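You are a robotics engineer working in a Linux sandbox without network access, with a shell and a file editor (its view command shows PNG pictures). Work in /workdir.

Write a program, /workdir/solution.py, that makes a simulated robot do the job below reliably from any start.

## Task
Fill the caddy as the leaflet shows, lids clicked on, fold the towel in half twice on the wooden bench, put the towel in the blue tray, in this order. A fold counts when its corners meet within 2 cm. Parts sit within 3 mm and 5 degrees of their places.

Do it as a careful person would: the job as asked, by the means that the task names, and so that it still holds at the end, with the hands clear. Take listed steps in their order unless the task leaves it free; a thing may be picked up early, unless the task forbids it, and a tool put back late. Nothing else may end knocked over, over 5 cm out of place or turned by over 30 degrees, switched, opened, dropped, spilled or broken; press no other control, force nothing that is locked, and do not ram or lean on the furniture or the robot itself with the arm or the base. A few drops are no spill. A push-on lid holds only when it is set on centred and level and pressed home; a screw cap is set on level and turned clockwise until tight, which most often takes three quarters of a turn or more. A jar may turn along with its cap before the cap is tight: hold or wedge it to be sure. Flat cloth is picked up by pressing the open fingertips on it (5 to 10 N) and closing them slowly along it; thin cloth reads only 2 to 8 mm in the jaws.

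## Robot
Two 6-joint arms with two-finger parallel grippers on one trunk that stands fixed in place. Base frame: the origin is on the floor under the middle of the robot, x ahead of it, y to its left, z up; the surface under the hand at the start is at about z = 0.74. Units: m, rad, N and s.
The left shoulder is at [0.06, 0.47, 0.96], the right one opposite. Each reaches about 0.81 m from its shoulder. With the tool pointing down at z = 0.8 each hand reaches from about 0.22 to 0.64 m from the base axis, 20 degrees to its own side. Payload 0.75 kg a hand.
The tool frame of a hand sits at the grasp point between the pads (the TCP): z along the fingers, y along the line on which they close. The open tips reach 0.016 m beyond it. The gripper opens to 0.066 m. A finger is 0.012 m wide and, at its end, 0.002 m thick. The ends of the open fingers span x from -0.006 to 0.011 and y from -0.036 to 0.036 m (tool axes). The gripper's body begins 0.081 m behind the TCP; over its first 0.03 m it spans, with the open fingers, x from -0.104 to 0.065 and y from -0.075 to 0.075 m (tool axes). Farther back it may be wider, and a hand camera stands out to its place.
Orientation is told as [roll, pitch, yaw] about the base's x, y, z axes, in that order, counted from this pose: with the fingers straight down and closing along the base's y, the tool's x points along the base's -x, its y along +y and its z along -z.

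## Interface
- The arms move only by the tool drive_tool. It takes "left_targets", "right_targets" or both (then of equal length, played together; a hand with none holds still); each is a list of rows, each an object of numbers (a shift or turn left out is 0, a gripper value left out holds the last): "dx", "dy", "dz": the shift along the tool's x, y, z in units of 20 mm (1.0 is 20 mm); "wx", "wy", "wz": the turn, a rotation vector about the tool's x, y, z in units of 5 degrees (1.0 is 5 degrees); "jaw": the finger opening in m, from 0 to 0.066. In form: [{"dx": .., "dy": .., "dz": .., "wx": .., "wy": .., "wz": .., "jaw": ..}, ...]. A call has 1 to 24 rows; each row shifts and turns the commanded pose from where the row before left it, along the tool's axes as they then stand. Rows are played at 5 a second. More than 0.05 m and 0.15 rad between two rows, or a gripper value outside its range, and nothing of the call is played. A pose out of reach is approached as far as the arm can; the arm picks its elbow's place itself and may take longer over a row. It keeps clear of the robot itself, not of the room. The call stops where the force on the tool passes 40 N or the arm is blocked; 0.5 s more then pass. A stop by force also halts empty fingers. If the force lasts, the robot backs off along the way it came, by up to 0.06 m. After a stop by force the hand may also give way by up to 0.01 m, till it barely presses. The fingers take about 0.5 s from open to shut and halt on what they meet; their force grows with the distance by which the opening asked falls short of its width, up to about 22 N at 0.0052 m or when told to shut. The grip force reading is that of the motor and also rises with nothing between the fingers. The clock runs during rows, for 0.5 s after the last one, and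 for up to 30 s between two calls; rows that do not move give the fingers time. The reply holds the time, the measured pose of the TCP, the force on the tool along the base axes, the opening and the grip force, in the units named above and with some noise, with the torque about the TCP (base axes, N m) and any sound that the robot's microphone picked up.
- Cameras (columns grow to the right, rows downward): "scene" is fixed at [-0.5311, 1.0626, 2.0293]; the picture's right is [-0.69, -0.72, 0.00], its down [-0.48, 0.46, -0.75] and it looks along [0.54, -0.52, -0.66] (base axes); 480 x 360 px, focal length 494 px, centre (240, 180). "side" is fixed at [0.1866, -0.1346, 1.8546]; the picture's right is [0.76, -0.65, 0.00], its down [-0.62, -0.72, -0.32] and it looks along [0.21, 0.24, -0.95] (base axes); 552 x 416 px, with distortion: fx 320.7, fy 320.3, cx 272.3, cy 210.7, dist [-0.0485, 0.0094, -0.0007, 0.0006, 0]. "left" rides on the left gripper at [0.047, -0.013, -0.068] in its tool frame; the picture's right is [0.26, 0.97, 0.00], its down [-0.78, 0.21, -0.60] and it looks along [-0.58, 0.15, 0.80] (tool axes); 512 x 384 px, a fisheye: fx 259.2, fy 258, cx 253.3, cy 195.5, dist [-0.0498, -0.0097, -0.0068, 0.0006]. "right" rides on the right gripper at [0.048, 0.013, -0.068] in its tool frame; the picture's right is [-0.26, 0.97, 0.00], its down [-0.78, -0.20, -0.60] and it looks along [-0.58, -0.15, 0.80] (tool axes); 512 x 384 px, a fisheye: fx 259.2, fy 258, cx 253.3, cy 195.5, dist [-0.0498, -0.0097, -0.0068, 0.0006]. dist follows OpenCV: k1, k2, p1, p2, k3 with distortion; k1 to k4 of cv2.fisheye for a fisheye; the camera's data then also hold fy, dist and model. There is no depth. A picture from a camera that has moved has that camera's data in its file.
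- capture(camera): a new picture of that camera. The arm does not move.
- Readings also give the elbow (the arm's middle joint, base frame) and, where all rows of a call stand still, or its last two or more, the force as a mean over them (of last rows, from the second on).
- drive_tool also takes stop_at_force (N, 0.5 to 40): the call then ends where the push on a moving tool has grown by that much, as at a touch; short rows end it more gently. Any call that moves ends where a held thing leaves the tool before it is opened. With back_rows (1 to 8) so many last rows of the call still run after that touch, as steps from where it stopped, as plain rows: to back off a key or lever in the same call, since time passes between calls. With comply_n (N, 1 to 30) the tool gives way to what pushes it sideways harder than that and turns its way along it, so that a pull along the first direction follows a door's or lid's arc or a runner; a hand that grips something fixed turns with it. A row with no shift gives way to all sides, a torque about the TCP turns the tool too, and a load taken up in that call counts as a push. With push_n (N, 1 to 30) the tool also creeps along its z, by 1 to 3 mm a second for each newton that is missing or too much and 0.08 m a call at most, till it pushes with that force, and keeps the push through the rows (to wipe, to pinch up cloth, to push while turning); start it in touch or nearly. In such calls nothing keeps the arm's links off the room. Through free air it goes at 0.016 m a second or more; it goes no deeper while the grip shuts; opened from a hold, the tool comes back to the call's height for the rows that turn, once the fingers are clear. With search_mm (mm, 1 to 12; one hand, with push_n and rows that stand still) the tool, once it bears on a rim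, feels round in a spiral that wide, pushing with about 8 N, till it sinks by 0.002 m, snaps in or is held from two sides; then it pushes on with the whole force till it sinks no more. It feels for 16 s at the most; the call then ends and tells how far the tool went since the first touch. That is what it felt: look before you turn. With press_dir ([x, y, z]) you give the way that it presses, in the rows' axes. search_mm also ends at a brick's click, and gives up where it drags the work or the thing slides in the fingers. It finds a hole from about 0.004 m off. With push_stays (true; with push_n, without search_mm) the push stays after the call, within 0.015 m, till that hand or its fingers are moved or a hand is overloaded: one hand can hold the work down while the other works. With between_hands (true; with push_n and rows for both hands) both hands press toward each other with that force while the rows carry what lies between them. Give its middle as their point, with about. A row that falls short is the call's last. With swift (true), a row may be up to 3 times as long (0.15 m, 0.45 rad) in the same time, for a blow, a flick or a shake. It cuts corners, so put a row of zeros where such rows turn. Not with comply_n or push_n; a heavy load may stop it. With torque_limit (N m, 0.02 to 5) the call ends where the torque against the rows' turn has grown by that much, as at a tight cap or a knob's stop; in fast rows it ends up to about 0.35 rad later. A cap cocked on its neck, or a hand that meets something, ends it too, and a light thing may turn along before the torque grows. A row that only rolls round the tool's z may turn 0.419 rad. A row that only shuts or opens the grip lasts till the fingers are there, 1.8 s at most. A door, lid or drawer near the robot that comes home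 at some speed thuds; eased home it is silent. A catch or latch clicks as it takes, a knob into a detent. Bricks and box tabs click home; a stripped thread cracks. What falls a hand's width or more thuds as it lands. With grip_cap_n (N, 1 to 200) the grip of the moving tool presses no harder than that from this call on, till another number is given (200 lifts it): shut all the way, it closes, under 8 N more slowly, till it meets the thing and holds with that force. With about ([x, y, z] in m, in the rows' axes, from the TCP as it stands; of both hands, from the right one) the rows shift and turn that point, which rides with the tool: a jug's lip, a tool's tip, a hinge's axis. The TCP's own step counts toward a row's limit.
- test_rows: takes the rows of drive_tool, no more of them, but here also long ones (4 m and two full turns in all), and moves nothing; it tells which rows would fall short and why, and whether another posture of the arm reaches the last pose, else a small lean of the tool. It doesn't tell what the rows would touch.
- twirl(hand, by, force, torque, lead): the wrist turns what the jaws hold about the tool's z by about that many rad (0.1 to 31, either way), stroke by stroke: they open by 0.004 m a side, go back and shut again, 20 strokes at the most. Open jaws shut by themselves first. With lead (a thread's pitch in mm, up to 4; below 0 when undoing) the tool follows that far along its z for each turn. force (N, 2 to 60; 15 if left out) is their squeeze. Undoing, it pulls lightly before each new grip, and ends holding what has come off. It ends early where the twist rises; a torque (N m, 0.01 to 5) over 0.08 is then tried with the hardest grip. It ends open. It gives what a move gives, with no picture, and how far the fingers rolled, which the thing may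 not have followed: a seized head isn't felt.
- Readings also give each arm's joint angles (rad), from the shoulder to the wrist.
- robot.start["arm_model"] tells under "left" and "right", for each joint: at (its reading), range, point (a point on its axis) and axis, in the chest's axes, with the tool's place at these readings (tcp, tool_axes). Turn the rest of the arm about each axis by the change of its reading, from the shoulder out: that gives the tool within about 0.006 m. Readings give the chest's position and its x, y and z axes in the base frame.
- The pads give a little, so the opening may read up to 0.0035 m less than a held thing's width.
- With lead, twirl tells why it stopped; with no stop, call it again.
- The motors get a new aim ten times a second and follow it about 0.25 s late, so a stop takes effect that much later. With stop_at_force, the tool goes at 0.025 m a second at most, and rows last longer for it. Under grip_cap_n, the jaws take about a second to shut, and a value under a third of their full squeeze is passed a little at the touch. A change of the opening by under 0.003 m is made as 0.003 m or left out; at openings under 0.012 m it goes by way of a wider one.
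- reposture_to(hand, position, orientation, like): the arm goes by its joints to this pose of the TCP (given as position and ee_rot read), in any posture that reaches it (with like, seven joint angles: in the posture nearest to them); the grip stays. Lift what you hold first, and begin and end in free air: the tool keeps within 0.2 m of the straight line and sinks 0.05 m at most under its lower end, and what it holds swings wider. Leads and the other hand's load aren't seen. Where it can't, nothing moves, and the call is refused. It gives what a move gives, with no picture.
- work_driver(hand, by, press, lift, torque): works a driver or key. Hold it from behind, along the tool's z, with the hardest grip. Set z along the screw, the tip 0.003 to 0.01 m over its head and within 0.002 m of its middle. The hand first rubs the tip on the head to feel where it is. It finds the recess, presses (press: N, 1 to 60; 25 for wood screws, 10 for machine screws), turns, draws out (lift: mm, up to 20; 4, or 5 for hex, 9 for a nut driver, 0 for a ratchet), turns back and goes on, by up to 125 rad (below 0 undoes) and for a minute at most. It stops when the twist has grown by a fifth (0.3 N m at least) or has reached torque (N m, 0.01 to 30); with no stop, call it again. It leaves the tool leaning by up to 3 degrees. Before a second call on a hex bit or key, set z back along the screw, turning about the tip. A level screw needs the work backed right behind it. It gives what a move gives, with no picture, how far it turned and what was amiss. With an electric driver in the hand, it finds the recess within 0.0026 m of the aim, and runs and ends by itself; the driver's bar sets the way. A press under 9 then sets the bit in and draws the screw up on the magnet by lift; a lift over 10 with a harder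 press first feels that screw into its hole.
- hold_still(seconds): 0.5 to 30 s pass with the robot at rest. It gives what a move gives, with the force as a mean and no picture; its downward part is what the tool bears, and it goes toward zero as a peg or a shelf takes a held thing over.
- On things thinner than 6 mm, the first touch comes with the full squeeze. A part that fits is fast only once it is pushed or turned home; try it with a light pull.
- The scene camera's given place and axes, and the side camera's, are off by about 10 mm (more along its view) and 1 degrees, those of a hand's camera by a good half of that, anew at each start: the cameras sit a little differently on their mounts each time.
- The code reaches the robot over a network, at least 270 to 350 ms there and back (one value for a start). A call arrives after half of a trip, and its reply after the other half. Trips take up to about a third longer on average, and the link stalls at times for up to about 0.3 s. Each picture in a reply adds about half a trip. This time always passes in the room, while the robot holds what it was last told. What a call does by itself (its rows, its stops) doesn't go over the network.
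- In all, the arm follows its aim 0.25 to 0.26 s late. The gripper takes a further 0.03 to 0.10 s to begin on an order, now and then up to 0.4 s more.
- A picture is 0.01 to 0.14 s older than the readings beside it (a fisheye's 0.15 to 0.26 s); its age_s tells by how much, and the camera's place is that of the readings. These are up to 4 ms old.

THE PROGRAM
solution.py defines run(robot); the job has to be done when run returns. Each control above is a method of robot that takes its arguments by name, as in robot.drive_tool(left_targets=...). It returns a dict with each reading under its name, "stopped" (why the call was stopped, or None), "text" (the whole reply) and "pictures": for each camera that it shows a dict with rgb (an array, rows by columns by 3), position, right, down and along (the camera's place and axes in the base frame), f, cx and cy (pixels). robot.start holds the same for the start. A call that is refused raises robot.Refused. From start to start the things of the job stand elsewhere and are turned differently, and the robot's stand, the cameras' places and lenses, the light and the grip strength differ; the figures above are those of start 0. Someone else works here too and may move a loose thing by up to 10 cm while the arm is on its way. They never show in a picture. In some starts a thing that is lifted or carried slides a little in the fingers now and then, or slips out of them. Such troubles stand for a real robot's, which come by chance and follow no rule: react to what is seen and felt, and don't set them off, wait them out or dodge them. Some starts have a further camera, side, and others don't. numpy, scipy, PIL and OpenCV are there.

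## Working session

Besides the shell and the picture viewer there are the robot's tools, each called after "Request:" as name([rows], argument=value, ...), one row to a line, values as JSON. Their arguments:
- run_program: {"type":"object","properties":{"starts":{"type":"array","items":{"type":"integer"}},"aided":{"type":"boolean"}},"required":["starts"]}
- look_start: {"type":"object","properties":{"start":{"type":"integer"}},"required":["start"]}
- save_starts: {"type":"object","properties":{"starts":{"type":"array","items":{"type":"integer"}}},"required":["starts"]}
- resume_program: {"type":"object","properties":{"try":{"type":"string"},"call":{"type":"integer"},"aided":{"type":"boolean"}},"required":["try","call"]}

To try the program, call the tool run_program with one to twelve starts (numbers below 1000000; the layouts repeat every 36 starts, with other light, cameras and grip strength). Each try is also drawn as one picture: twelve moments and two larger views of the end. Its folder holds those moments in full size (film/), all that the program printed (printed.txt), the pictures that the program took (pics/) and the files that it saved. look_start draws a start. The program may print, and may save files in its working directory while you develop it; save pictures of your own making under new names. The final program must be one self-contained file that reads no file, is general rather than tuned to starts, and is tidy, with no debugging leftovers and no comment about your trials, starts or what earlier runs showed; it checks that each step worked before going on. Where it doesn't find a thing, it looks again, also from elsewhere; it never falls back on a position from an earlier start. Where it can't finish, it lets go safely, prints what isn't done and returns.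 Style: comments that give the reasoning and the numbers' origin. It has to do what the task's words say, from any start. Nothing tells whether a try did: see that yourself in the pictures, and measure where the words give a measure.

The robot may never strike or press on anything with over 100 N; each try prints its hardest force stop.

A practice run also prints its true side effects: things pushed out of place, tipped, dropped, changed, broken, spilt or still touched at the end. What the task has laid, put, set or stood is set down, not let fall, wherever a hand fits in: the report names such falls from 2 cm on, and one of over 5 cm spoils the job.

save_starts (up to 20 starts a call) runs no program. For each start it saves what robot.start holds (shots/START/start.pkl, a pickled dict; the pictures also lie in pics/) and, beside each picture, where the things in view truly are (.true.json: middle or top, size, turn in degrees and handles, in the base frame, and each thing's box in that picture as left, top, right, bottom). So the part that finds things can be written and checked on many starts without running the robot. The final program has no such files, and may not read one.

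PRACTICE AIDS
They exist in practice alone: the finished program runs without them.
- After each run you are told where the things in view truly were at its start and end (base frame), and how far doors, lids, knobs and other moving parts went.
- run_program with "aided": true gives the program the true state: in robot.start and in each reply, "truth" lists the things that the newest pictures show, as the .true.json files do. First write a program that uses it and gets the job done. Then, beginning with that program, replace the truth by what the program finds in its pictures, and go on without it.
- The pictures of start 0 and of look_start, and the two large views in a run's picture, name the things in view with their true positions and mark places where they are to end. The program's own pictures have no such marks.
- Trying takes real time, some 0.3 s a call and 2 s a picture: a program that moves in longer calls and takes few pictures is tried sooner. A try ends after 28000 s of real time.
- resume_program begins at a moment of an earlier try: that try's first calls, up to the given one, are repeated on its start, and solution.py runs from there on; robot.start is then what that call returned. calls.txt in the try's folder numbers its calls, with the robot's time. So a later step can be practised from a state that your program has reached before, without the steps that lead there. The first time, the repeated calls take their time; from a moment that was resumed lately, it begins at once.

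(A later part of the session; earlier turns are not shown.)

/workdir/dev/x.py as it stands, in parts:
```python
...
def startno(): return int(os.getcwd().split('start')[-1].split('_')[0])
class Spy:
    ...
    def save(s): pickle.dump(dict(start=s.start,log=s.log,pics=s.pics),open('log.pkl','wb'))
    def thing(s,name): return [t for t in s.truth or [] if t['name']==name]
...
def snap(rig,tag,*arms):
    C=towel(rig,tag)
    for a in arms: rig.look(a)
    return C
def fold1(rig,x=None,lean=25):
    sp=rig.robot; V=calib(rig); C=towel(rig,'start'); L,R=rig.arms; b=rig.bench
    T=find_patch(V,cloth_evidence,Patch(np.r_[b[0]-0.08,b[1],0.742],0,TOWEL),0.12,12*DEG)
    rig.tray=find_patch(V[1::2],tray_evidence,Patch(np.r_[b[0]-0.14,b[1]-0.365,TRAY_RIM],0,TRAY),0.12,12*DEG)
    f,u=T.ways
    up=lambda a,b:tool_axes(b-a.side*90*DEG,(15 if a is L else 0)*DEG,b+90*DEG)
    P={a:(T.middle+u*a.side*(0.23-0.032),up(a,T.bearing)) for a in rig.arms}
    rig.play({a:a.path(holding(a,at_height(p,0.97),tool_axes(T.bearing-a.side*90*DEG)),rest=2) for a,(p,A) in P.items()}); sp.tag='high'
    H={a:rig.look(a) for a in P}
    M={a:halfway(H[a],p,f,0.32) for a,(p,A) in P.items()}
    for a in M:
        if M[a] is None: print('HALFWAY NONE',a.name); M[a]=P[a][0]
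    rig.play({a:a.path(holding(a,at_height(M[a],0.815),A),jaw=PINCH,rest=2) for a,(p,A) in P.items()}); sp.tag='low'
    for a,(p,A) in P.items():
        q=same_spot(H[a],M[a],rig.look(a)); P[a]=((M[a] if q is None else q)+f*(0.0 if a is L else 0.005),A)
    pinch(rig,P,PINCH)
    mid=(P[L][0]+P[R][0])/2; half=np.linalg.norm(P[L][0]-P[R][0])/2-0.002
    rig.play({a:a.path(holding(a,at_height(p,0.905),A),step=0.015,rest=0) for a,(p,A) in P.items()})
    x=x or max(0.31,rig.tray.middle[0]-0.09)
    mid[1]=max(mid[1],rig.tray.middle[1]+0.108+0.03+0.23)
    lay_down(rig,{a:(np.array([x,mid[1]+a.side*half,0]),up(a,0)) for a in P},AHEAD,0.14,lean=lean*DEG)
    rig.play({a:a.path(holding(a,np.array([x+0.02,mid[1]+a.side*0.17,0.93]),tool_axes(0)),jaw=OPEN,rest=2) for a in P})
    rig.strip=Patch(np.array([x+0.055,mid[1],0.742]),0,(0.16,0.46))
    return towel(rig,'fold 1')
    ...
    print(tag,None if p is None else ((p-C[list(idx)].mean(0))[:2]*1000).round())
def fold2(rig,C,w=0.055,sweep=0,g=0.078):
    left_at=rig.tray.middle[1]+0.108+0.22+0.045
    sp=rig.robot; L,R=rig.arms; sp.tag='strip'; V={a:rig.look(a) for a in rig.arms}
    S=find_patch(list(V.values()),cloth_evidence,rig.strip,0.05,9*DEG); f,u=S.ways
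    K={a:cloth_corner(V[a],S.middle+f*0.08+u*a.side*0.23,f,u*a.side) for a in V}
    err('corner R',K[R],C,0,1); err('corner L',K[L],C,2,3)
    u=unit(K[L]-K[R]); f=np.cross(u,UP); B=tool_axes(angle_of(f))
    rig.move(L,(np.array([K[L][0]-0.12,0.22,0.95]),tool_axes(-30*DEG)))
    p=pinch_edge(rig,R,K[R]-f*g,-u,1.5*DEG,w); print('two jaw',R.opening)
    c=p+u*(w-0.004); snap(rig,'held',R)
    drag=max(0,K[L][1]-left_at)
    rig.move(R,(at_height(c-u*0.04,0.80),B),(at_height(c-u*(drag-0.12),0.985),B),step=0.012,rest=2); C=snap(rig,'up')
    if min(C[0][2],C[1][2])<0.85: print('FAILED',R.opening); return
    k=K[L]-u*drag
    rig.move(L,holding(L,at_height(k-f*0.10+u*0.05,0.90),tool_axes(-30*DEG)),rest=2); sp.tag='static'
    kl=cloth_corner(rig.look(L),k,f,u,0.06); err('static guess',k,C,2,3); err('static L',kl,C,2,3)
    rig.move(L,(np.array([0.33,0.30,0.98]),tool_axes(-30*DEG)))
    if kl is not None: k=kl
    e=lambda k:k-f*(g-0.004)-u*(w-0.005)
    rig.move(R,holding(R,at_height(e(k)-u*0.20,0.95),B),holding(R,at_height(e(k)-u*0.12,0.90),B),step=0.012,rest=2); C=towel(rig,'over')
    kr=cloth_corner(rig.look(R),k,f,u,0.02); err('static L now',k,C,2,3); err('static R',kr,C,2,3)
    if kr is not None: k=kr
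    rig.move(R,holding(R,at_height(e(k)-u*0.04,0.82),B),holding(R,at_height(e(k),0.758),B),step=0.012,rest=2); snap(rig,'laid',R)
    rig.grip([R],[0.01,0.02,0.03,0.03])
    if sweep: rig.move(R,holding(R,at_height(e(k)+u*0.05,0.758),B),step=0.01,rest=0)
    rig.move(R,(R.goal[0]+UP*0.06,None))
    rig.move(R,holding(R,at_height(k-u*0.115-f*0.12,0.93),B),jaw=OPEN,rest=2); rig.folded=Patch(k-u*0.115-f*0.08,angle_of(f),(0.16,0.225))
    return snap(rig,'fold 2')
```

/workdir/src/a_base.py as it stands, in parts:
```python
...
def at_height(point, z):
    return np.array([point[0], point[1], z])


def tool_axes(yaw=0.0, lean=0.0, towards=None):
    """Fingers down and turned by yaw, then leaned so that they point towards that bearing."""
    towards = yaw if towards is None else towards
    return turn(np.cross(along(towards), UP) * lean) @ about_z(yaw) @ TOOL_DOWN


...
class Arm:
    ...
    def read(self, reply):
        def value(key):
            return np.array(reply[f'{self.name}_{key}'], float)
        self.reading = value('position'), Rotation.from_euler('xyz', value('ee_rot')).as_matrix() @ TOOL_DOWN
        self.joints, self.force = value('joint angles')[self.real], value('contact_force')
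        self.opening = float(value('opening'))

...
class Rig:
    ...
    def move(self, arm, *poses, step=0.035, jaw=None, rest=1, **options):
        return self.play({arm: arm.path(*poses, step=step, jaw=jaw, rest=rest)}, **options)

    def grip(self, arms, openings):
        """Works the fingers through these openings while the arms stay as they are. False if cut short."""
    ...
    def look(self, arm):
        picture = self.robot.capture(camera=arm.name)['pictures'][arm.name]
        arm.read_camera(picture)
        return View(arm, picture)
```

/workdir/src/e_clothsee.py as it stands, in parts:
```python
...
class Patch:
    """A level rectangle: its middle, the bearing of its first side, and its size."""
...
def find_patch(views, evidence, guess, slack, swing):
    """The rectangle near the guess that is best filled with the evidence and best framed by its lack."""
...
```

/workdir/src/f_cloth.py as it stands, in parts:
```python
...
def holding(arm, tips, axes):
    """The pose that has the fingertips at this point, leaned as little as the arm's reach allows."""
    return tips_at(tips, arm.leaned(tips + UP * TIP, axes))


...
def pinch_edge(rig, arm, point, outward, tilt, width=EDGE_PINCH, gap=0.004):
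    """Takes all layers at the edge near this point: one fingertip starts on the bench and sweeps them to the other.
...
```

View /workdir/view/s.png

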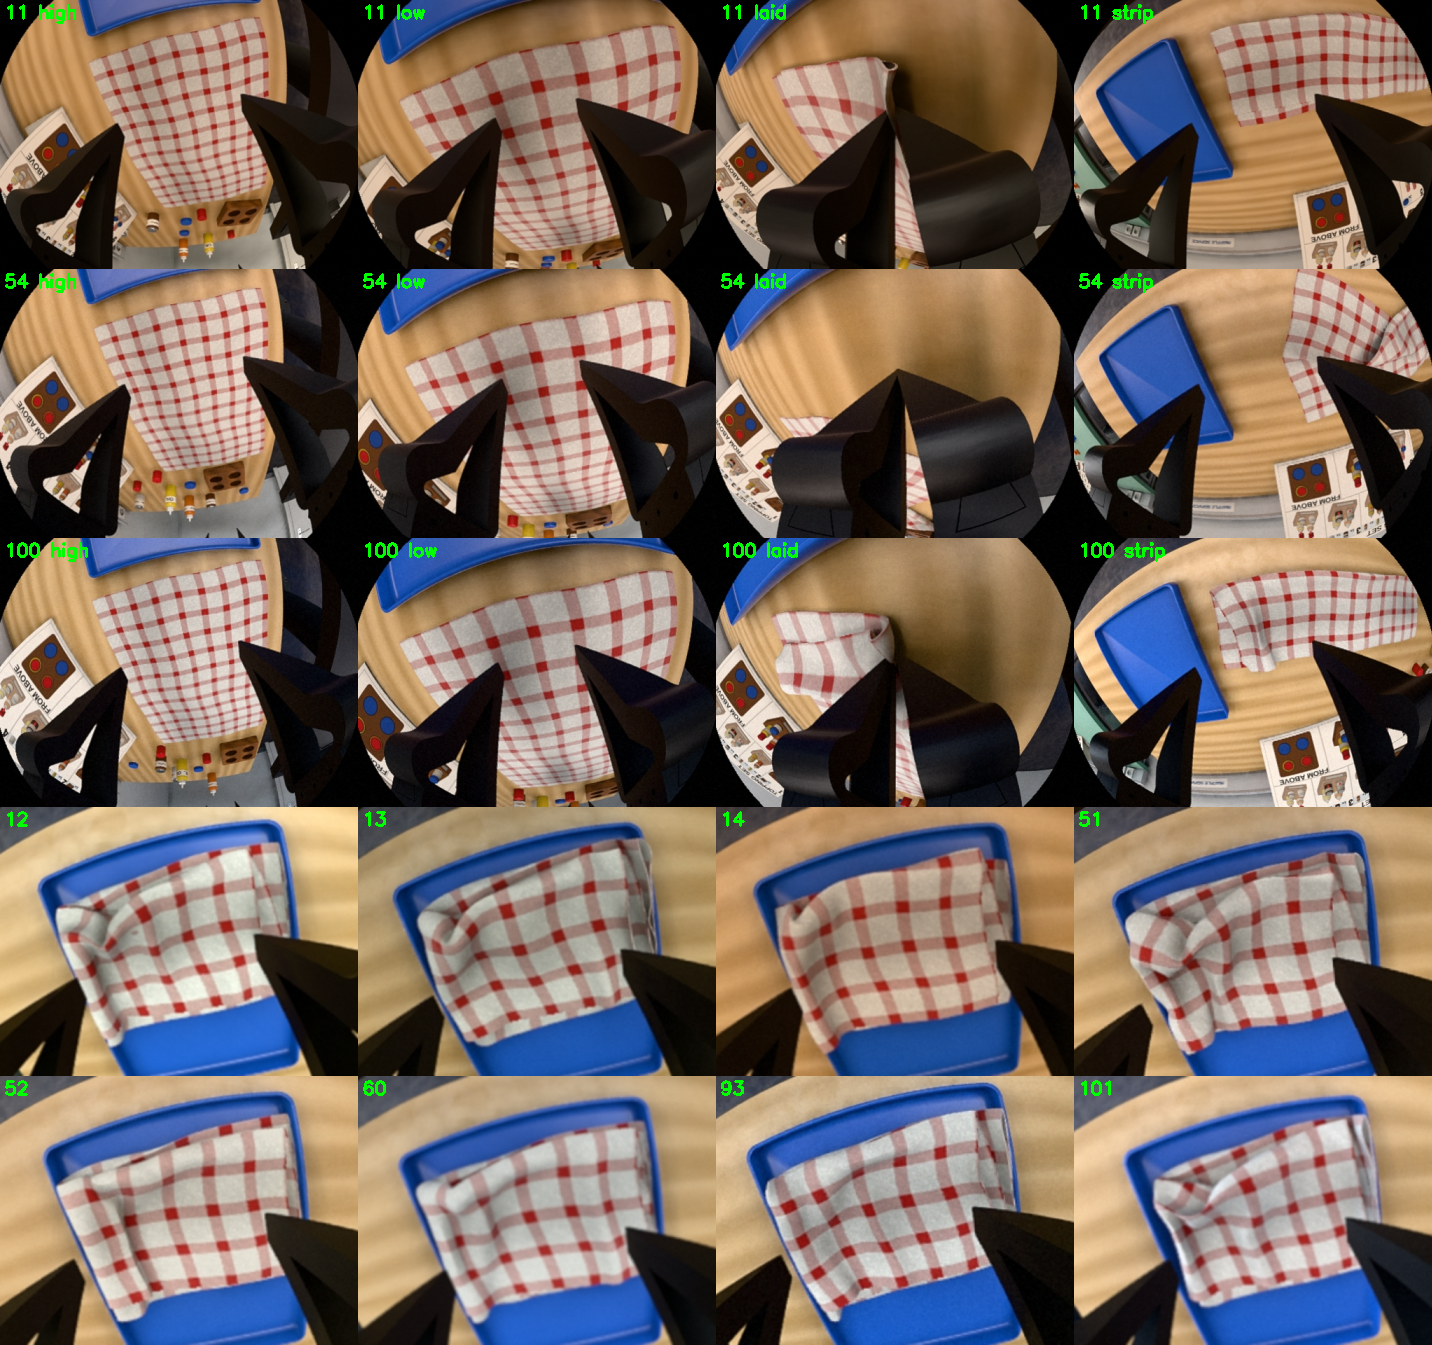

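```bash
cd /workdir; python - <<'EOF'
s=open('dev/x.py').read()
s=s.replace("+f*(0.0 if a is L else 0.005),A)","-f*(0.0 if a is L else 0.001),A)").replace("def fold1(rig,x=None,lean=25):","def fold1(rig,x=None,lean=25,PINCH=0.042):")
s=s.replace("g=0.078):","g=0.080):").replace("holding(R,at_height(e(k)+u*0.05,0.758),B),step=0.01,rest=0)","holding(R,at_height(e(k)+u*0.01,0.754),B),holding(R,at_height(e(k)+u*0.06,0.754),B),step=0.01,rest=0)")
s=s.replace("rig.folded=Patch(","rig.k=k; rig.folded=Patch(")
open('dev/x.py','w').write(s)
EOF
cat > solution.py <<'EOF'
exec(open('/workdir/dev/x.py').read())
def run(robot):
    sp=Spy(robot); rig=Rig(sp); n=startno()//36; L,R=rig.arms
    w1,w2,w=[(0.037,0.050,0.055),(0.037,0.050,0.045)][n%2]; high=0.84; print('variant',w1,w2,w)
    try:
        C=fold1(rig,PINCH=w1); C=fold2(rig,C,w2,1)
        if C is None: return
        P=find_patch([rig.look(R)],cloth_evidence,rig.folded,0.04,12*DEG); f,u=P.ways; out=-u
        p=pinch_edge(rig,R,P.middle+out*0.112,out,3*DEG,w,0.006); snap(rig,'held',R); c=p-out*(w-0.006); B=tool_axes(P.bearing); print('four jaw',R.opening)
        trail=(rig.k-c)@u; print('trail',trail)
        tray=rig.tray; a,b=tray.ways; m=tray.middle+a*np.clip((c-tray.middle)@a,-0.03,0.03); T=tool_axes(tray.bearing)
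        rig.move(R,holding(R,at_height(c+out*0.015,0.79),B),holding(R,at_height(c+out*0.06,high),B),holding(R,at_height(m+b*0.02,high),T),step=0.012,rest=0)
        y=0.103-0.016-trail
        rig.move(R,holding(R,at_height(m+b*y,TRAY_FLOOR+0.033),T),step=0.012); snap(rig,'across',R)
        rig.move(R,holding(R,at_height(m+b*max(y+0.005,-0.08),TRAY_FLOOR+0.016),T),step=0.008); snap(rig,'laid',R)
        rig.grip([R],[0.012,0.022,0.022]); rig.move(R,(R.goal[0]+UP*0.06,None),step=0.012,rest=0)
        rig.move(R,(at_height(tray.middle-[0.09,0,0],0.93),tool_axes(0)),jaw=OPEN); snap(rig,'in tray',R); print('tray',tray.middle,sp.thing('blue tray'))
    finally: sp.save()
EOF
```

```text
(no output)
```

Request:
run_program(starts=[18,21,23,26,27,30,47,61,64,67,68,69], aided=true)

```text
start 18: the program ran to its end; ended at 153 s after 85 calls; force stops 0; side effects: none; picture: runs/021_start18/film.png
truly, at the start (base frame, m): topping caddy middle [0.435, 0.334, 0.755], turned -86.0 degrees; syrup bottle middle [0.592, 0.48, 0.799], turned 63.0 degrees; oil bottle middle [0.637, 0.365, 0.799], turned -122.0 degrees; sugar shaker middle [0.791, 0.429, 0.772], turned -93.0 degrees; cocoa shaker middle [0.504, 0.49, 0.772], turned 132.0 degrees; bottle lid middle [0.651, 0.255, 0.757], turned 74.0 degrees; bottle lid middle [0.749, 0.311, 0.757], turned -79.0 degrees; shaker lid middle [0.563, 0.359, 0.747], turned -31.0 degrees; shaker lid middle [0.359, 0.503, 0.747], turned -33.0 degrees; towel middle [0.47, 0.021, 0.741], its own corners [[0.309, -0.215, 0.741], [0.626, -0.213, 0.741], [0.625, 0.249, 0.741], [0.308, 0.246, 0.743]], 100% lying open; wooden bench top [0.61, 0.0, 0.74], turned -90.0 degrees; blue tray top [0.465, -0.365, 0.745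], turned -90.0 degrees; blue tray middle [0.465, -0.365, 0.755], turned -90.0 degrees
truly, at the end (base frame, m): topping caddy middle [0.435, 0.334, 0.755], turned -86.0 degrees; syrup bottle middle [0.592, 0.48, 0.799], turned 63.0 degrees; oil bottle middle [0.637, 0.365, 0.799], turned -122.0 degrees; sugar shaker middle [0.791, 0.429, 0.772], turned -93.0 degrees; cocoa shaker middle [0.504, 0.49, 0.772], turned 132.0 degrees; bottle lid middle [0.651, 0.255, 0.757], turned 74.0 degrees; bottle lid middle [0.749, 0.311, 0.757], turned -79.0 degrees; shaker lid middle [0.563, 0.359, 0.747], turned -31.0 degrees; shaker lid middle [0.359, 0.503, 0.747], turned -33.0 degrees; towel middle [0.424, -0.382, 0.753], its own corners [[0.478, -0.27, 0.751], [0.487, -0.269, 0.749], [0.483, -0.27, 0.748], [0.484, -0.271, 0.746]], 23% lying open; wooden bench top [0.61, 0.0, 0.74], turned -90.0 degrees; blue tray top [0.465, -0.365, 0.745], turned -90.0 degrees; blue tray middle [0.465, -0.365, 0.755], turned -90.0 degrees

start 21: the program ran to its end; ended at 145 s after 85 calls; force stops 0; side effects: none; picture: runs/021_start21/film.png
truly, at the start (base frame, m): topping caddy middle [0.328, 0.406, 0.755], turned -91.0 degrees; syrup bottle middle [0.544, 0.368, 0.799], turned -47.0 degrees; oil bottle middle [0.64, 0.46, 0.799], turned 159.0 degrees; sugar shaker middle [0.55, 0.467, 0.772], turned 106.0 degrees; cocoa shaker middle [0.403, 0.569, 0.772], turned 111.0 degrees; bottle lid middle [0.44, 0.465, 0.757], turned -128.0 degrees; bottle lid middle [0.281, 0.536, 0.757], turned -169.0 degrees; shaker lid middle [0.443, 0.333, 0.747], turned 66.0 degrees; shaker lid middle [0.735, 0.344, 0.747], turned 88.0 degrees; towel middle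 [0.452, 0.054, 0.741], its own corners [[0.286, -0.179, 0.741], [0.604, -0.183, 0.741], [0.611, 0.279, 0.741], [0.294, 0.282, 0.743]], 100% lying open; wooden bench top [0.56, 0.05, 0.74], turned -90.0 degrees; blue tray top [0.415, -0.315, 0.745], turned -90.0 degrees; blue tray middle [0.415, -0.315, 0.755], turned -90.0 degrees
truly, at the end (base frame, m): topping caddy middle [0.328, 0.406, 0.755], turned -91.0 degrees; syrup bottle middle [0.544, 0.368, 0.799], turned -47.0 degrees; oil bottle middle [0.64, 0.46, 0.799], turned 159.0 degrees; sugar shaker middle [0.55, 0.467, 0.772], turned 106.0 degrees; cocoa shaker middle [0.403, 0.569, 0.772], turned 111.0 degrees; bottle lid middle [0.44, 0.465, 0.757], turned -128.0 degrees; bottle lid middle [0.281, 0.536, 0.757], turned -169.0 degrees; shaker lid middle [0.443, 0.333, 0.747], turned 66.0 degrees; shaker lid middle [0.735, 0.344, 0.747], turned 88.0 degrees; towel middle [0.384, -0.328, 0.753], its own corners [[0.46, -0.235, 0.754], [0.416, -0.263, 0.748], [0.454, -0.212, 0.753], [0.454, -0.218, 0.746]], 25% lying open; wooden bench top [0.56, 0.05, 0.74], turned -90.0 degrees; blue tray top [0.415, -0.315, 0.745], turned -90.0 degrees; blue tray middle [0.415, -0.315, 0.755], turned -90.0 degrees

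start 23: the program ran to its end; ended at 152 s after 85 calls; force stops 0; side effects: none; picture: runs/021_start23/film.png
truly, at the start (base frame, m): topping caddy middle [0.337, 0.391, 0.755], turned -115.0 degrees; syrup bottle middle [0.501, 0.315, 0.799], turned 178.0 degrees; oil bottle middle [0.544, 0.429, 0.799], turned 169.0 degrees; sugar shaker middle [0.476, 0.516, 0.772], turned -165.0 degrees; cocoa shaker middle [0.68, 0.481, 0.772], turned 81.0 degrees; bottle lid middle [0.615, 0.453, 0.757], turned 131.0 degrees; bottle lid middle [0.361, 0.568, 0.757], turned 73.0 degrees; shaker lid middle [0.422, 0.59, 0.747], turned -1.0 degrees; shaker lid middle [0.645, 0.374, 0.747], turned -52.0 degrees; towel middle [0.477, 0.062, 0.741], its own corners [[0.305, -0.166, 0.741], [0.622, -0.179, 0.741], [0.642, 0.281, 0.741], [0.327, 0.295, 0.743]], 100% lying open; wooden bench top [0.56, 0.05, 0.74], turned -90.0 degrees; blue tray top [0.415, -0.315, 0.745], turned -90.0 degrees; blue tray middle [0.415, -0.315, 0.755], turned -90.0 degrees
truly, at the end (base frame, m): topping caddy middle [0.337, 0.391, 0.755], turned -115.0 degrees; syrup bottle middle [0.501, 0.315, 0.799], turned 178.0 degrees; oil bottle middle [0.544, 0.429, 0.799], turned 169.0 degrees; sugar shaker middle [0.476, 0.516, 0.772], turned -165.0 degrees; cocoa shaker middle [0.68, 0.481, 0.772], turned 81.0 degrees; bottle lid middle [0.615, 0.453, 0.757], turned 131.0 degrees; bottle lid middle [0.361, 0.568, 0.757], turned 73.0 degrees; shaker lid middle [0.422, 0.59, 0.747], turned -1.0 degrees; shaker lid middle [0.645, 0.374, 0.747], turned -52.0 degrees; towel middle [0.393, -0.326, 0.752], its own corners [[0.477, -0.237, 0.751], [0.48, -0.223, 0.751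], [0.476, -0.233, 0.748], [0.478, -0.228, 0.746]], 24% lying open; wooden bench top [0.56, 0.05, 0.74], turned -90.0 degrees; blue tray top [0.415, -0.315, 0.745], turned -90.0 degrees; blue tray middle [0.415, -0.315, 0.755], turned -90.0 degrees

start 26: the program ran to its end; ended at 82 s after 48 calls; force stops 0; side effects: tea towel is still touched; picture: runs/021_start26/film.png
truly, at the start (base frame, m): topping caddy middle [0.359, 0.385, 0.755], turned -91.0 degrees; syrup bottle middle [0.441, 0.527, 0.799], turned -64.0 degrees; oil bottle middle [0.483, 0.385, 0.799], turned 30.0 degrees; sugar shaker middle [0.732, 0.539, 0.772], turned -57.0 degrees; cocoa shaker middle [0.722, 0.312, 0.772], turned -133.0 degrees; bottle lid middle [0.444, 0.627, 0.757], turned 66.0 degrees; bottle lid middle [0.506, 0.32, 0.757], turned -22.0 degrees; shaker lid middle [0.359, 0.54, 0.747], turned -98.0 degrees; shaker lid middle [0.604, 0.439, 0.747], turned -49.0 degrees; towel middle [0.452, 0.054, 0.741], its own corners [[0.286, -0.179, 0.741], [0.604, -0.183, 0.741], [0.611, 0.279, 0.741], [0.294, 0.282, 0.743]], 100% lying open; wooden bench top [0.56, 0.05, 0.74], turned -90.0 degrees; blue tray top [0.415, -0.315, 0.745], turned -90.0 degrees; blue tray middle [0.415, -0.315, 0.755], turned -90.0 degrees; topping set leaflet middle [0.766, 0.013, 0.873], turned -84.0 degrees
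truly, at the end (base frame, m): topping caddy middle [0.359, 0.385, 0.755], turned -91.0 degrees; syrup bottle middle [0.441, 0.527, 0.799], turned -64.0 degrees; oil bottle middle [0.483, 0.385, 0.799], turned 30.0 degrees; sugar shaker middle [0.732, 0.539, 0.772], turned -57.0 degrees; cocoa shaker middle [0.722, 0.312, 0.772], turned -133.0 degrees; bottle lid middle [0.444, 0.627, 0.757], turned 66.0 degrees; bottle lid middle [0.506, 0.32, 0.757], turned -22.0 degrees; shaker lid middle [0.359, 0.54, 0.747], turned -98.0 degrees; shaker lid middle [0.604, 0.439, 0.747], turned -49.0 degrees; towel middle [0.371, -0.122, 0.804], its own corners [[0.343, -0.285, 0.785], [0.373, -0.28, 0.942], [0.455, 0.063, 0.742], [0.449, 0.067, 0.741]], 36% lying open; wooden bench top [0.56, 0.05, 0.74], turned -90.0 degrees; blue tray top [0.415, -0.316, 0.745], turned -90.0 degrees; blue tray middle [0.415, -0.316, 0.755], turned -90.0 degrees

start 27: the program ran to its end; ended at 84 s after 48 calls; force stops 0; side effects: tea towel is still touched; picture: runs/021_start27/film.png
truly, at the start (base frame, m): topping caddy middle [0.274, 0.355, 0.755], turned -92.0 degrees; syrup bottle middle [0.676, 0.338, 0.799], turned -69.0 degrees; oil bottle middle [0.294, 0.467, 0.799], turned -145.0 degrees; sugar shaker middle [0.663, 0.256, 0.772], turned -96.0 degrees; cocoa shaker middle [0.612, 0.525, 0.772], turned 117.0 degrees; bottle lid middle [0.546, 0.45, 0.757], turned 2.0 degrees; bottle lid middle [0.733, 0.297, 0.757], turned -2.0 degrees; shaker lid middle [0.398, 0.367, 0.747], turned -124.0 degrees; shaker lid middle [0.56, 0.326, 0.747], turned -148.0 degrees; towel middle [0.455, 0.017, 0.741], its own corners [[0.285, -0.212, 0.741],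 [0.601, -0.223, 0.741], [0.617, 0.237, 0.747], [0.302, 0.248, 0.743]], 100% lying open; wooden bench top [0.51, 0.0, 0.74], turned -90.0 degrees; blue tray top [0.365, -0.365, 0.745], turned -90.0 degrees; topping set leaflet middle [0.709, -0.003, 0.873], turned -90.0 degrees; blue tray middle [0.365, -0.365, 0.755], turned -90.0 degrees
truly, at the end (base frame, m): topping caddy middle [0.274, 0.355, 0.755], turned -92.0 degrees; syrup bottle middle [0.676, 0.338, 0.799], turned -69.0 degrees; oil bottle middle [0.294, 0.467, 0.799], turned -145.0 degrees; sugar shaker middle [0.663, 0.256, 0.772], turned -96.0 degrees; cocoa shaker middle [0.612, 0.525, 0.772], turned 117.0 degrees; bottle lid middle [0.546, 0.45, 0.757], turned 2.0 degrees; bottle lid middle [0.733, 0.297, 0.757], turned -2.0 degrees; shaker lid middle [0.398, 0.367, 0.747], turned -124.0 degrees; shaker lid middle [0.56, 0.326, 0.747], turned -148.0 degrees; towel middle [0.359, -0.163, 0.805], its own corners [[0.324, -0.311, 0.787], [0.367, -0.302, 0.927], [0.442, 0.024, 0.743], [0.43, 0.029, 0.741]], 36% lying open; wooden bench top [0.51, 0.0, 0.74], turned -90.0 degrees; blue tray middle [0.365, -0.365, 0.755], turned -90.0 degrees; topping set leaflet middle [0.709, -0.003, 0.873], turned -90.0 degrees

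start 30: the program ran to its end; ended at 148 s after 85 calls; force stops 0; side effects: none; picture: runs/021_start30/film.png
truly, at the start (base frame, m): topping caddy middle [0.368, 0.389, 0.755], turned -124.0 degrees; syrup bottle middle [0.573, 0.321, 0.799], turned 126.0 degrees; oil bottle middle [0.389, 0.575, 0.799], turned 29.0 degrees; sugar shaker middle [0.624, 0.617, 0.772], turned 21.0 degrees; cocoa shaker middle [0.744, 0.36, 0.772], turned -74.0 degrees; bottle lid middle [0.617, 0.438, 0.757], turned -2.0 degrees; bottle lid middle [0.524, 0.43, 0.757], turned 34.0 degrees; shaker lid middle [0.682, 0.288, 0.747], turned -2.0 degrees; shaker lid middle [0.705, 0.45, 0.747], turned -22.0 degrees; towel middle [0.432, 0.06, 0.741], its own corners [[0.271, -0.176, 0.741], [0.588, -0.174, 0.741], [0.587, 0.287, 0.741], [0.27, 0.285, 0.743]], 100% lying open; wooden bench top [0.56, 0.05, 0.74], turned -90.0 degrees; blue tray top [0.415, -0.315, 0.745], turned -90.0 degrees; blue tray middle [0.415, -0.315, 0.755], turned -90.0 degrees
truly, at the end (base frame, m): topping caddy middle [0.368, 0.389, 0.755], turned -124.0 degrees; syrup bottle middle [0.573, 0.321, 0.799], turned 126.0 degrees; oil bottle middle [0.389, 0.575, 0.799], turned 29.0 degrees; sugar shaker middle [0.624, 0.617, 0.772], turned 21.0 degrees; cocoa shaker middle [0.744, 0.36, 0.772], turned -74.0 degrees; bottle lid middle [0.617, 0.438, 0.757], turned -2.0 degrees; bottle lid middle [0.524, 0.43, 0.757], turned 34.0 degrees; shaker lid middle [0.682, 0.288, 0.747], turned -2.0 degrees; shaker lid middle [0.705, 0.45, 0.747], turned -22.0 degrees; towel middle [0.383, -0.325, 0.752], its own corners [[0.449, -0.222, 0.751], [0.452, -0.212, 0.749], [0.452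, -0.214, 0.747], [0.45, -0.213, 0.746]], 25% lying open; wooden bench top [0.56, 0.05, 0.74], turned -90.0 degrees; blue tray top [0.415, -0.315, 0.745], turned -90.0 degrees; blue tray middle [0.415, -0.315, 0.755], turned -90.0 degrees

start 47: the program ran to its end; ended at 161 s after 85 calls; force stops 0; side effects: none; picture: runs/021_start47/film.png
truly, at the start (base frame, m): topping caddy middle [0.333, 0.395, 0.755], turned -107.0 degrees; syrup bottle middle [0.571, 0.603, 0.799], turned 38.0 degrees; oil bottle middle [0.457, 0.571, 0.799], turned 133.0 degrees; sugar shaker middle [0.753, 0.38, 0.772], turned -169.0 degrees; cocoa shaker middle [0.62, 0.339, 0.772], turned 77.0 degrees; bottle lid middle [0.458, 0.346, 0.757], turned 145.0 degrees; bottle lid middle [0.357, 0.581, 0.757], turned 43.0 degrees; shaker lid middle [0.52, 0.402, 0.747], turned -9.0 degrees; shaker lid middle [0.547, 0.507, 0.747], turned -1.0 degrees; towel middle [0.422, 0.062, 0.741], its own corners [[0.271, -0.181, 0.741], [0.587, -0.165, 0.741], [0.567, 0.296, 0.741], [0.251, 0.281, 0.743]], 100% lying open; wooden bench top [0.56, 0.05, 0.74], turned -90.0 degrees; blue tray top [0.415, -0.315, 0.745], turned -90.0 degrees; blue tray middle [0.415, -0.315, 0.755], turned -90.0 degrees
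truly, at the end (base frame, m): topping caddy middle [0.333, 0.395, 0.755], turned -107.0 degrees; syrup bottle middle [0.571, 0.603, 0.799], turned 38.0 degrees; oil bottle middle [0.457, 0.571, 0.799], turned 133.0 degrees; sugar shaker middle [0.753, 0.38, 0.772], turned -169.0 degrees; cocoa shaker middle [0.62, 0.339, 0.772], turned 77.0 degrees; bottle lid middle [0.458, 0.346, 0.757], turned 145.0 degrees; bottle lid middle [0.357, 0.581, 0.757], turned 43.0 degrees; shaker lid middle [0.52, 0.402, 0.747], turned -9.0 degrees; shaker lid middle [0.547, 0.507, 0.747], turned -1.0 degrees; towel middle [0.383, -0.286, 0.756], its own corners [[0.456, -0.19, 0.778], [0.459, -0.177, 0.774], [0.452, -0.184, 0.766], [0.448, -0.185, 0.763]], 26% lying open; wooden bench top [0.56, 0.05, 0.74], turned -90.0 degrees; blue tray top [0.415, -0.315, 0.745], turned -90.0 degrees; blue tray middle [0.415, -0.315, 0.755], turned -90.0 degrees

start 61: the program crashed; ended at 52 s after 32 calls; force stops 0; side effects: none; picture: runs/021_start61/film.png
truly, at the start (base frame, m): topping caddy middle [0.358, 0.368, 0.755], turned -86.0 degrees; syrup bottle middle [0.743, 0.449, 0.799], turned -123.0 degrees; oil bottle middle [0.589, 0.397, 0.799], turned -176.0 degrees; sugar shaker middle [0.635, 0.475, 0.772], turned 48.0 degrees; cocoa shaker middle [0.34, 0.549, 0.772], turned 158.0 degrees; bottle lid middle [0.564, 0.576, 0.757], turned -1.0 degrees; bottle lid middle [0.473, 0.363, 0.757], turned -87.0 degrees; shaker lid middle [0.493, 0.545, 0.747], turned -47.0 degrees; shaker lid middle [0.667, 0.552, 0.747], turned 90.0 degrees; towel middle [0.474, 0.072, 0.741], its own corners [[0.303, -0.157, 0.741], [0.619, -0.169, 0.741], [0.64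, 0.291, 0.741], [0.325, 0.298, 0.754]], 100% lying open; wooden bench top [0.56, 0.05, 0.74], turned -90.0 degrees; blue tray top [0.415, -0.315, 0.745], turned -90.0 degrees; blue tray middle [0.415, -0.315, 0.755], turned -90.0 degrees
truly, at the end (base frame, m): topping caddy middle [0.358, 0.368, 0.755], turned -86.0 degrees; syrup bottle middle [0.743, 0.449, 0.799], turned -123.0 degrees; oil bottle middle [0.589, 0.397, 0.799], turned -176.0 degrees; sugar shaker middle [0.635, 0.475, 0.772], turned 48.0 degrees; cocoa shaker middle [0.34, 0.549, 0.772], turned 158.0 degrees; bottle lid middle [0.564, 0.576, 0.757], turned -1.0 degrees; bottle lid middle [0.473, 0.363, 0.757], turned -87.0 degrees; shaker lid middle [0.493, 0.545, 0.747], turned -47.0 degrees; shaker lid middle [0.667, 0.552, 0.747], turned 90.0 degrees; towel middle [0.384, 0.065, 0.742], its own corners [[0.444, -0.175, 0.741], [0.455, -0.169, 0.741], [0.461, 0.292, 0.742], [0.46, 0.287, 0.741]], 53% lying open; wooden bench top [0.56, 0.05, 0.74], turned -90.0 degrees; blue tray top [0.415, -0.315, 0.745], turned -90.0 degrees; blue tray middle [0.415, -0.315, 0.755], turned -90.0 degrees
Traceback (most recent call last):
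  File "solution.py", line 6, in run
    C=fold1(rig,PINCH=w1); C=fold2(rig,C,w2,1)
  File "<string>", line 64, in fold1
  File "/workdir/src/a_base.py", line 419, in play
    if self.call('drive_tool', **rows, **options)['stopped'] or 'out of reach' in self.text:
       ~~~~~~~~~^^^^^^^^^^^^^^^^^^^^^^^^^^^^^^^^^
  File "/workdir/src/a_base.py", line 405, in call
    reply = getattr(self.robot, control)(**arguments)
  File "<string>", line 13, in f
Refused: row 1 steps farther than a row can; nothing moved

start 64: the program ran to its end; ended at 143 s after 85 calls; force stops 0; side effects: none; picture: runs/021_start64/film.png
truly, at the start (base frame, m): topping caddy middle [0.358, 0.353, 0.755], turned -87.0 degrees; syrup bottle middle [0.467, 0.575, 0.799], turned 156.0 degrees; oil bottle middle [0.572, 0.386, 0.799], turned -76.0 degrees; sugar shaker middle [0.606, 0.456, 0.772], turned -174.0 degrees; cocoa shaker middle [0.64, 0.339, 0.772], turned -35.0 degrees; bottle lid middle [0.622, 0.272, 0.757], turned -58.0 degrees; bottle lid middle [0.477, 0.36, 0.757], turned -65.0 degrees; shaker lid middle [0.778, 0.401, 0.747], turned 96.0 degrees; shaker lid middle [0.518, 0.478, 0.747], turned 2.0 degrees; towel middle [0.463, 0.008, 0.741], its own corners [[0.314, -0.236, 0.741], [0.631, -0.217, 0.741], [0.606, 0.243, 0.741], [0.289, 0.224, 0.743]], 100% lying open; wooden bench top [0.61, 0.0, 0.74], turned -90.0 degrees; blue tray top [0.465, -0.365, 0.745], turned -90.0 degrees; blue tray middle [0.465, -0.365, 0.755], turned -90.0 degrees
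truly, at the end (base frame, m): topping caddy middle [0.358, 0.353, 0.755], turned -87.0 degrees; syrup bottle middle [0.467, 0.575, 0.799], turned 156.0 degrees; oil bottle middle [0.572, 0.386, 0.799], turned -76.0 degrees; sugar shaker middle [0.606, 0.456, 0.772], turned -174.0 degrees; cocoa shaker middle [0.64, 0.339, 0.772], turned -35.0 degrees; bottle lid middle [0.622, 0.272, 0.757], turned -58.0 degrees; bottle lid middle [0.477, 0.36, 0.757], turned -65.0 degrees; shaker lid middle [0.778, 0.401, 0.747], turned 96.0 degrees; shaker lid middle [0.518, 0.478, 0.747], turned 2.0 degrees; towel middle [0.432, -0.351, 0.752], its own corners [[0.514, -0.263, 0.78], [0.518, -0.261, 0.784], [0.51, -0.261, 0.774], [0.511, -0.262, 0.767]], 24% lying open; wooden bench top [0.61, 0.0, 0.74], turned -90.0 degrees; blue tray top [0.465, -0.365, 0.745], turned -90.0 degrees; blue tray middle [0.465, -0.365, 0.755], turned -90.0 degrees

start 67: the program crashed; ended at 110 s after 60 calls; force stops 0; side effects: tea towel is still touched; picture: runs/021_start67/film.png
truly, at the start (base frame, m): topping caddy middle [0.263, 0.376, 0.755], turned -95.0 degrees; syrup bottle middle [0.584, 0.521, 0.799], turned 75.0 degrees; oil bottle middle [0.377, 0.464, 0.799], turned 179.0 degrees; sugar shaker middle [0.473, 0.466, 0.772], turned 30.0 degrees; cocoa shaker middle [0.564, 0.316, 0.772], turned -162.0 degrees; bottle lid middle [0.586, 0.448, 0.757], turned -111.0 degrees; bottle lid middle [0.298, 0.492, 0.757], turned -167.0 degrees; shaker lid middle [0.439, 0.352, 0.747], turned 37.0 degrees; shaker lid middle [0.449, 0.566, 0.747], turned -106.0 degrees; towel middle [0.389, 0.047, 0.741], its own corners [[0.224, -0.187, 0.741], [0.542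, -0.189, 0.741], [0.547, 0.272, 0.741], [0.23, 0.275, 0.743]], 100% lying open; wooden bench top [0.51, 0.05, 0.74], turned -90.0 degrees; blue tray top [0.365, -0.315, 0.745], turned -90.0 degrees; blue tray middle [0.365, -0.315, 0.755], turned -90.0 degrees; topping set leaflet middle [0.723, 0.117, 0.873], turned -90.0 degrees
truly, at the end (base frame, m): topping caddy middle [0.263, 0.376, 0.755], turned -95.0 degrees; syrup bottle middle [0.584, 0.521, 0.799], turned 75.0 degrees; oil bottle middle [0.377, 0.464, 0.799], turned 179.0 degrees; sugar shaker middle [0.473, 0.466, 0.772], turned 30.0 degrees; cocoa shaker middle [0.564, 0.316, 0.772], turned -162.0 degrees; bottle lid middle [0.586, 0.448, 0.757], turned -111.0 degrees; bottle lid middle [0.298, 0.492, 0.757], turned -167.0 degrees; shaker lid middle [0.439, 0.352, 0.747], turned 37.0 degrees; shaker lid middle [0.449, 0.566, 0.747], turned -106.0 degrees; towel middle [0.363, -0.019, 0.745], its own corners [[0.438, 0.061, 0.775], [0.453, 0.087, 0.745], [0.448, 0.08, 0.742], [0.448, 0.074, 0.741]], 26% lying open; wooden bench top [0.51, 0.05, 0.74], turned -90.0 degrees; blue tray top [0.365, -0.315, 0.745], turned -90.0 degrees; topping set leaflet middle [0.723, 0.117, 0.873], turned -90.0 degrees; blue tray middle [0.365, -0.315, 0.755], turned -90.0 degrees
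Traceback (most recent call last):
  File "solution.py", line 6, in run
    C=fold1(rig,PINCH=w1); C=fold2(rig,C,w2,1)
                             ~~~~~^^^^^^^^^^^^
  File "<string>", line 94, in fold2
  File "/workdir/src/a_base.py", line 429, in move
    return self.play({arm: arm.path(*poses, step=step, jaw=jaw, rest=rest)}, **options)
           ~~~~~~~~~^^^^^^^^^^^^^^^^^^^^^^^^^^^^^^^^^^^^^^^^^^^^^^^^^^^^^^^^^^^^^^^^^^^
  File "/workdir/src/a_base.py", line 419, in play
    if self.call('drive_tool', **rows, **options)['stopped'] or 'out of reach' in self.text:
       ~~~~~~~~~^^^^^^^^^^^^^^^^^^^^^^^^^^^^^^^^^
  File "/workdir/src/a_base.py", line 405, in call
    reply = getattr(self.robot, control)(**arguments)
  File "<string>", line 13, in f
Refused: row 1 steps farther than a row can; nothing moved

start 68: the program crashed; ended at 57 s after 32 calls; force stops 0; side effects: none; picture: runs/021_start68/film.png
truly, at the start (base frame, m): topping caddy middle [0.311, 0.373, 0.755], turned -95.0 degrees; syrup bottle middle [0.447, 0.565, 0.799], turned -163.0 degrees; oil bottle middle [0.513, 0.332, 0.799], turned 123.0 degrees; sugar shaker middle [0.476, 0.464, 0.772], turned -64.0 degrees; cocoa shaker middle [0.673, 0.308, 0.772], turned -139.0 degrees; bottle lid middle [0.584, 0.611, 0.757], turned 112.0 degrees; bottle lid middle [0.36, 0.524, 0.757], turned -80.0 degrees; shaker lid middle [0.594, 0.398, 0.747], turned -36.0 degrees; shaker lid middle [0.42, 0.377, 0.747], turned 96.0 degrees; towel middle [0.452, 0.054, 0.741], its own corners [[0.286, -0.179, 0.741], [0.604, -0.183, 0.741], [0.611, 0.279, 0.741], [0.294, 0.282, 0.743]], 100% lying open; wooden bench top [0.56, 0.05, 0.74], turned -90.0 degrees; blue tray top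 [0.415, -0.315, 0.745], turned -90.0 degrees; blue tray middle [0.415, -0.315, 0.755], turned -90.0 degrees
truly, at the end (base frame, m): topping caddy middle [0.311, 0.373, 0.755], turned -95.0 degrees; syrup bottle middle [0.447, 0.565, 0.799], turned -163.0 degrees; oil bottle middle [0.513, 0.332, 0.799], turned 123.0 degrees; sugar shaker middle [0.476, 0.464, 0.772], turned -64.0 degrees; cocoa shaker middle [0.673, 0.308, 0.772], turned -139.0 degrees; bottle lid middle [0.584, 0.611, 0.757], turned 112.0 degrees; bottle lid middle [0.36, 0.524, 0.757], turned -80.0 degrees; shaker lid middle [0.594, 0.398, 0.747], turned -36.0 degrees; shaker lid middle [0.42, 0.377, 0.747], turned 96.0 degrees; towel middle [0.377, 0.05, 0.742], its own corners [[0.448, -0.187, 0.742], [0.459, -0.181, 0.741], [0.446, 0.28, 0.742], [0.446, 0.273, 0.741]], 53% lying open; wooden bench top [0.56, 0.05, 0.74], turned -90.0 degrees; blue tray top [0.415, -0.315, 0.745], turned -90.0 degrees; blue tray middle [0.415, -0.315, 0.755], turned -90.0 degrees
Traceback (most recent call last):
  File "solution.py", line 6, in run
    C=fold1(rig,PINCH=w1); C=fold2(rig,C,w2,1)
  File "<string>", line 64, in fold1
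  File "/workdir/src/a_base.py", line 419, in play
    if self.call('drive_tool', **rows, **options)['stopped'] or 'out of reach' in self.text:
       ~~~~~~~~~^^^^^^^^^^^^^^^^^^^^^^^^^^^^^^^^^
  File "/workdir/src/a_base.py", line 405, in call
    reply = getattr(self.robot, control)(**arguments)
  File "<string>", line 13, in f
Refused: row 1 steps farther than a row can; nothing moved

start 69: the program ran to its end; ended at 143 s after 85 calls; force stops 0; side effects: none; picture: runs/021_start69/film.png
truly, at the start (base frame, m): topping caddy middle [0.328, 0.375, 0.755], turned -96.0 degrees; syrup bottle middle [0.746, 0.447, 0.799], turned 85.0 degrees; oil bottle middle [0.448, 0.441, 0.799], turned -83.0 degrees; sugar shaker middle [0.362, 0.579, 0.772], turned -167.0 degrees; cocoa shaker middle [0.586, 0.347, 0.772], turned 28.0 degrees; bottle lid middle [0.609, 0.415, 0.757], turned -77.0 degrees; bottle lid middle [0.523, 0.576, 0.757], turned 178.0 degrees; shaker lid middle [0.46, 0.333, 0.747], turned -105.0 degrees; shaker lid middle [0.594, 0.483, 0.747], turned -65.0 degrees; towel middle [0.411, 0.057, 0.741], its own corners [[0.239, -0.172, 0.741], [0.557, -0.184, 0.741], [0.576, 0.278, 0.741], [0.259, 0.289, 0.743]], 100% lying open; wooden bench top [0.56, 0.05, 0.74], turned -90.0 degrees; blue tray top [0.415, -0.315, 0.745], turned -90.0 degrees; blue tray middle [0.415, -0.315, 0.755], turned -90.0 degrees
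truly, at the end (base frame, m): topping caddy middle [0.328, 0.375, 0.755], turned -96.0 degrees; syrup bottle middle [0.746, 0.447, 0.799], turned 85.0 degrees; oil bottle middle [0.448, 0.441, 0.799], turned -83.0 degrees; sugar shaker middle [0.362, 0.579, 0.772], turned -167.0 degrees; cocoa shaker middle [0.586, 0.347, 0.772], turned 28.0 degrees; bottle lid middle [0.609, 0.415, 0.757], turned -77.0 degrees; bottle lid middle [0.523, 0.576, 0.757], turned 178.0 degrees; shaker lid middle [0.46, 0.333, 0.747], turned -105.0 degrees; shaker lid middle [0.594, 0.483, 0.747], turned -65.0 degrees; towel middle [0.387, -0.33, 0.753], its own corners [[0.468, -0.235, 0.752], [0.473, -0.228, 0.75], [0.469, -0.231, 0.748], [0.469, -0.232, 0.746]], 23% lying open; wooden bench top [0.56, 0.05, 0.74], turned -90.0 degrees; blue tray top [0.415, -0.315, 0.745], turned -90.0 degrees; blue tray middle [0.415, -0.315, 0.755], turned -90.0 degrees
```

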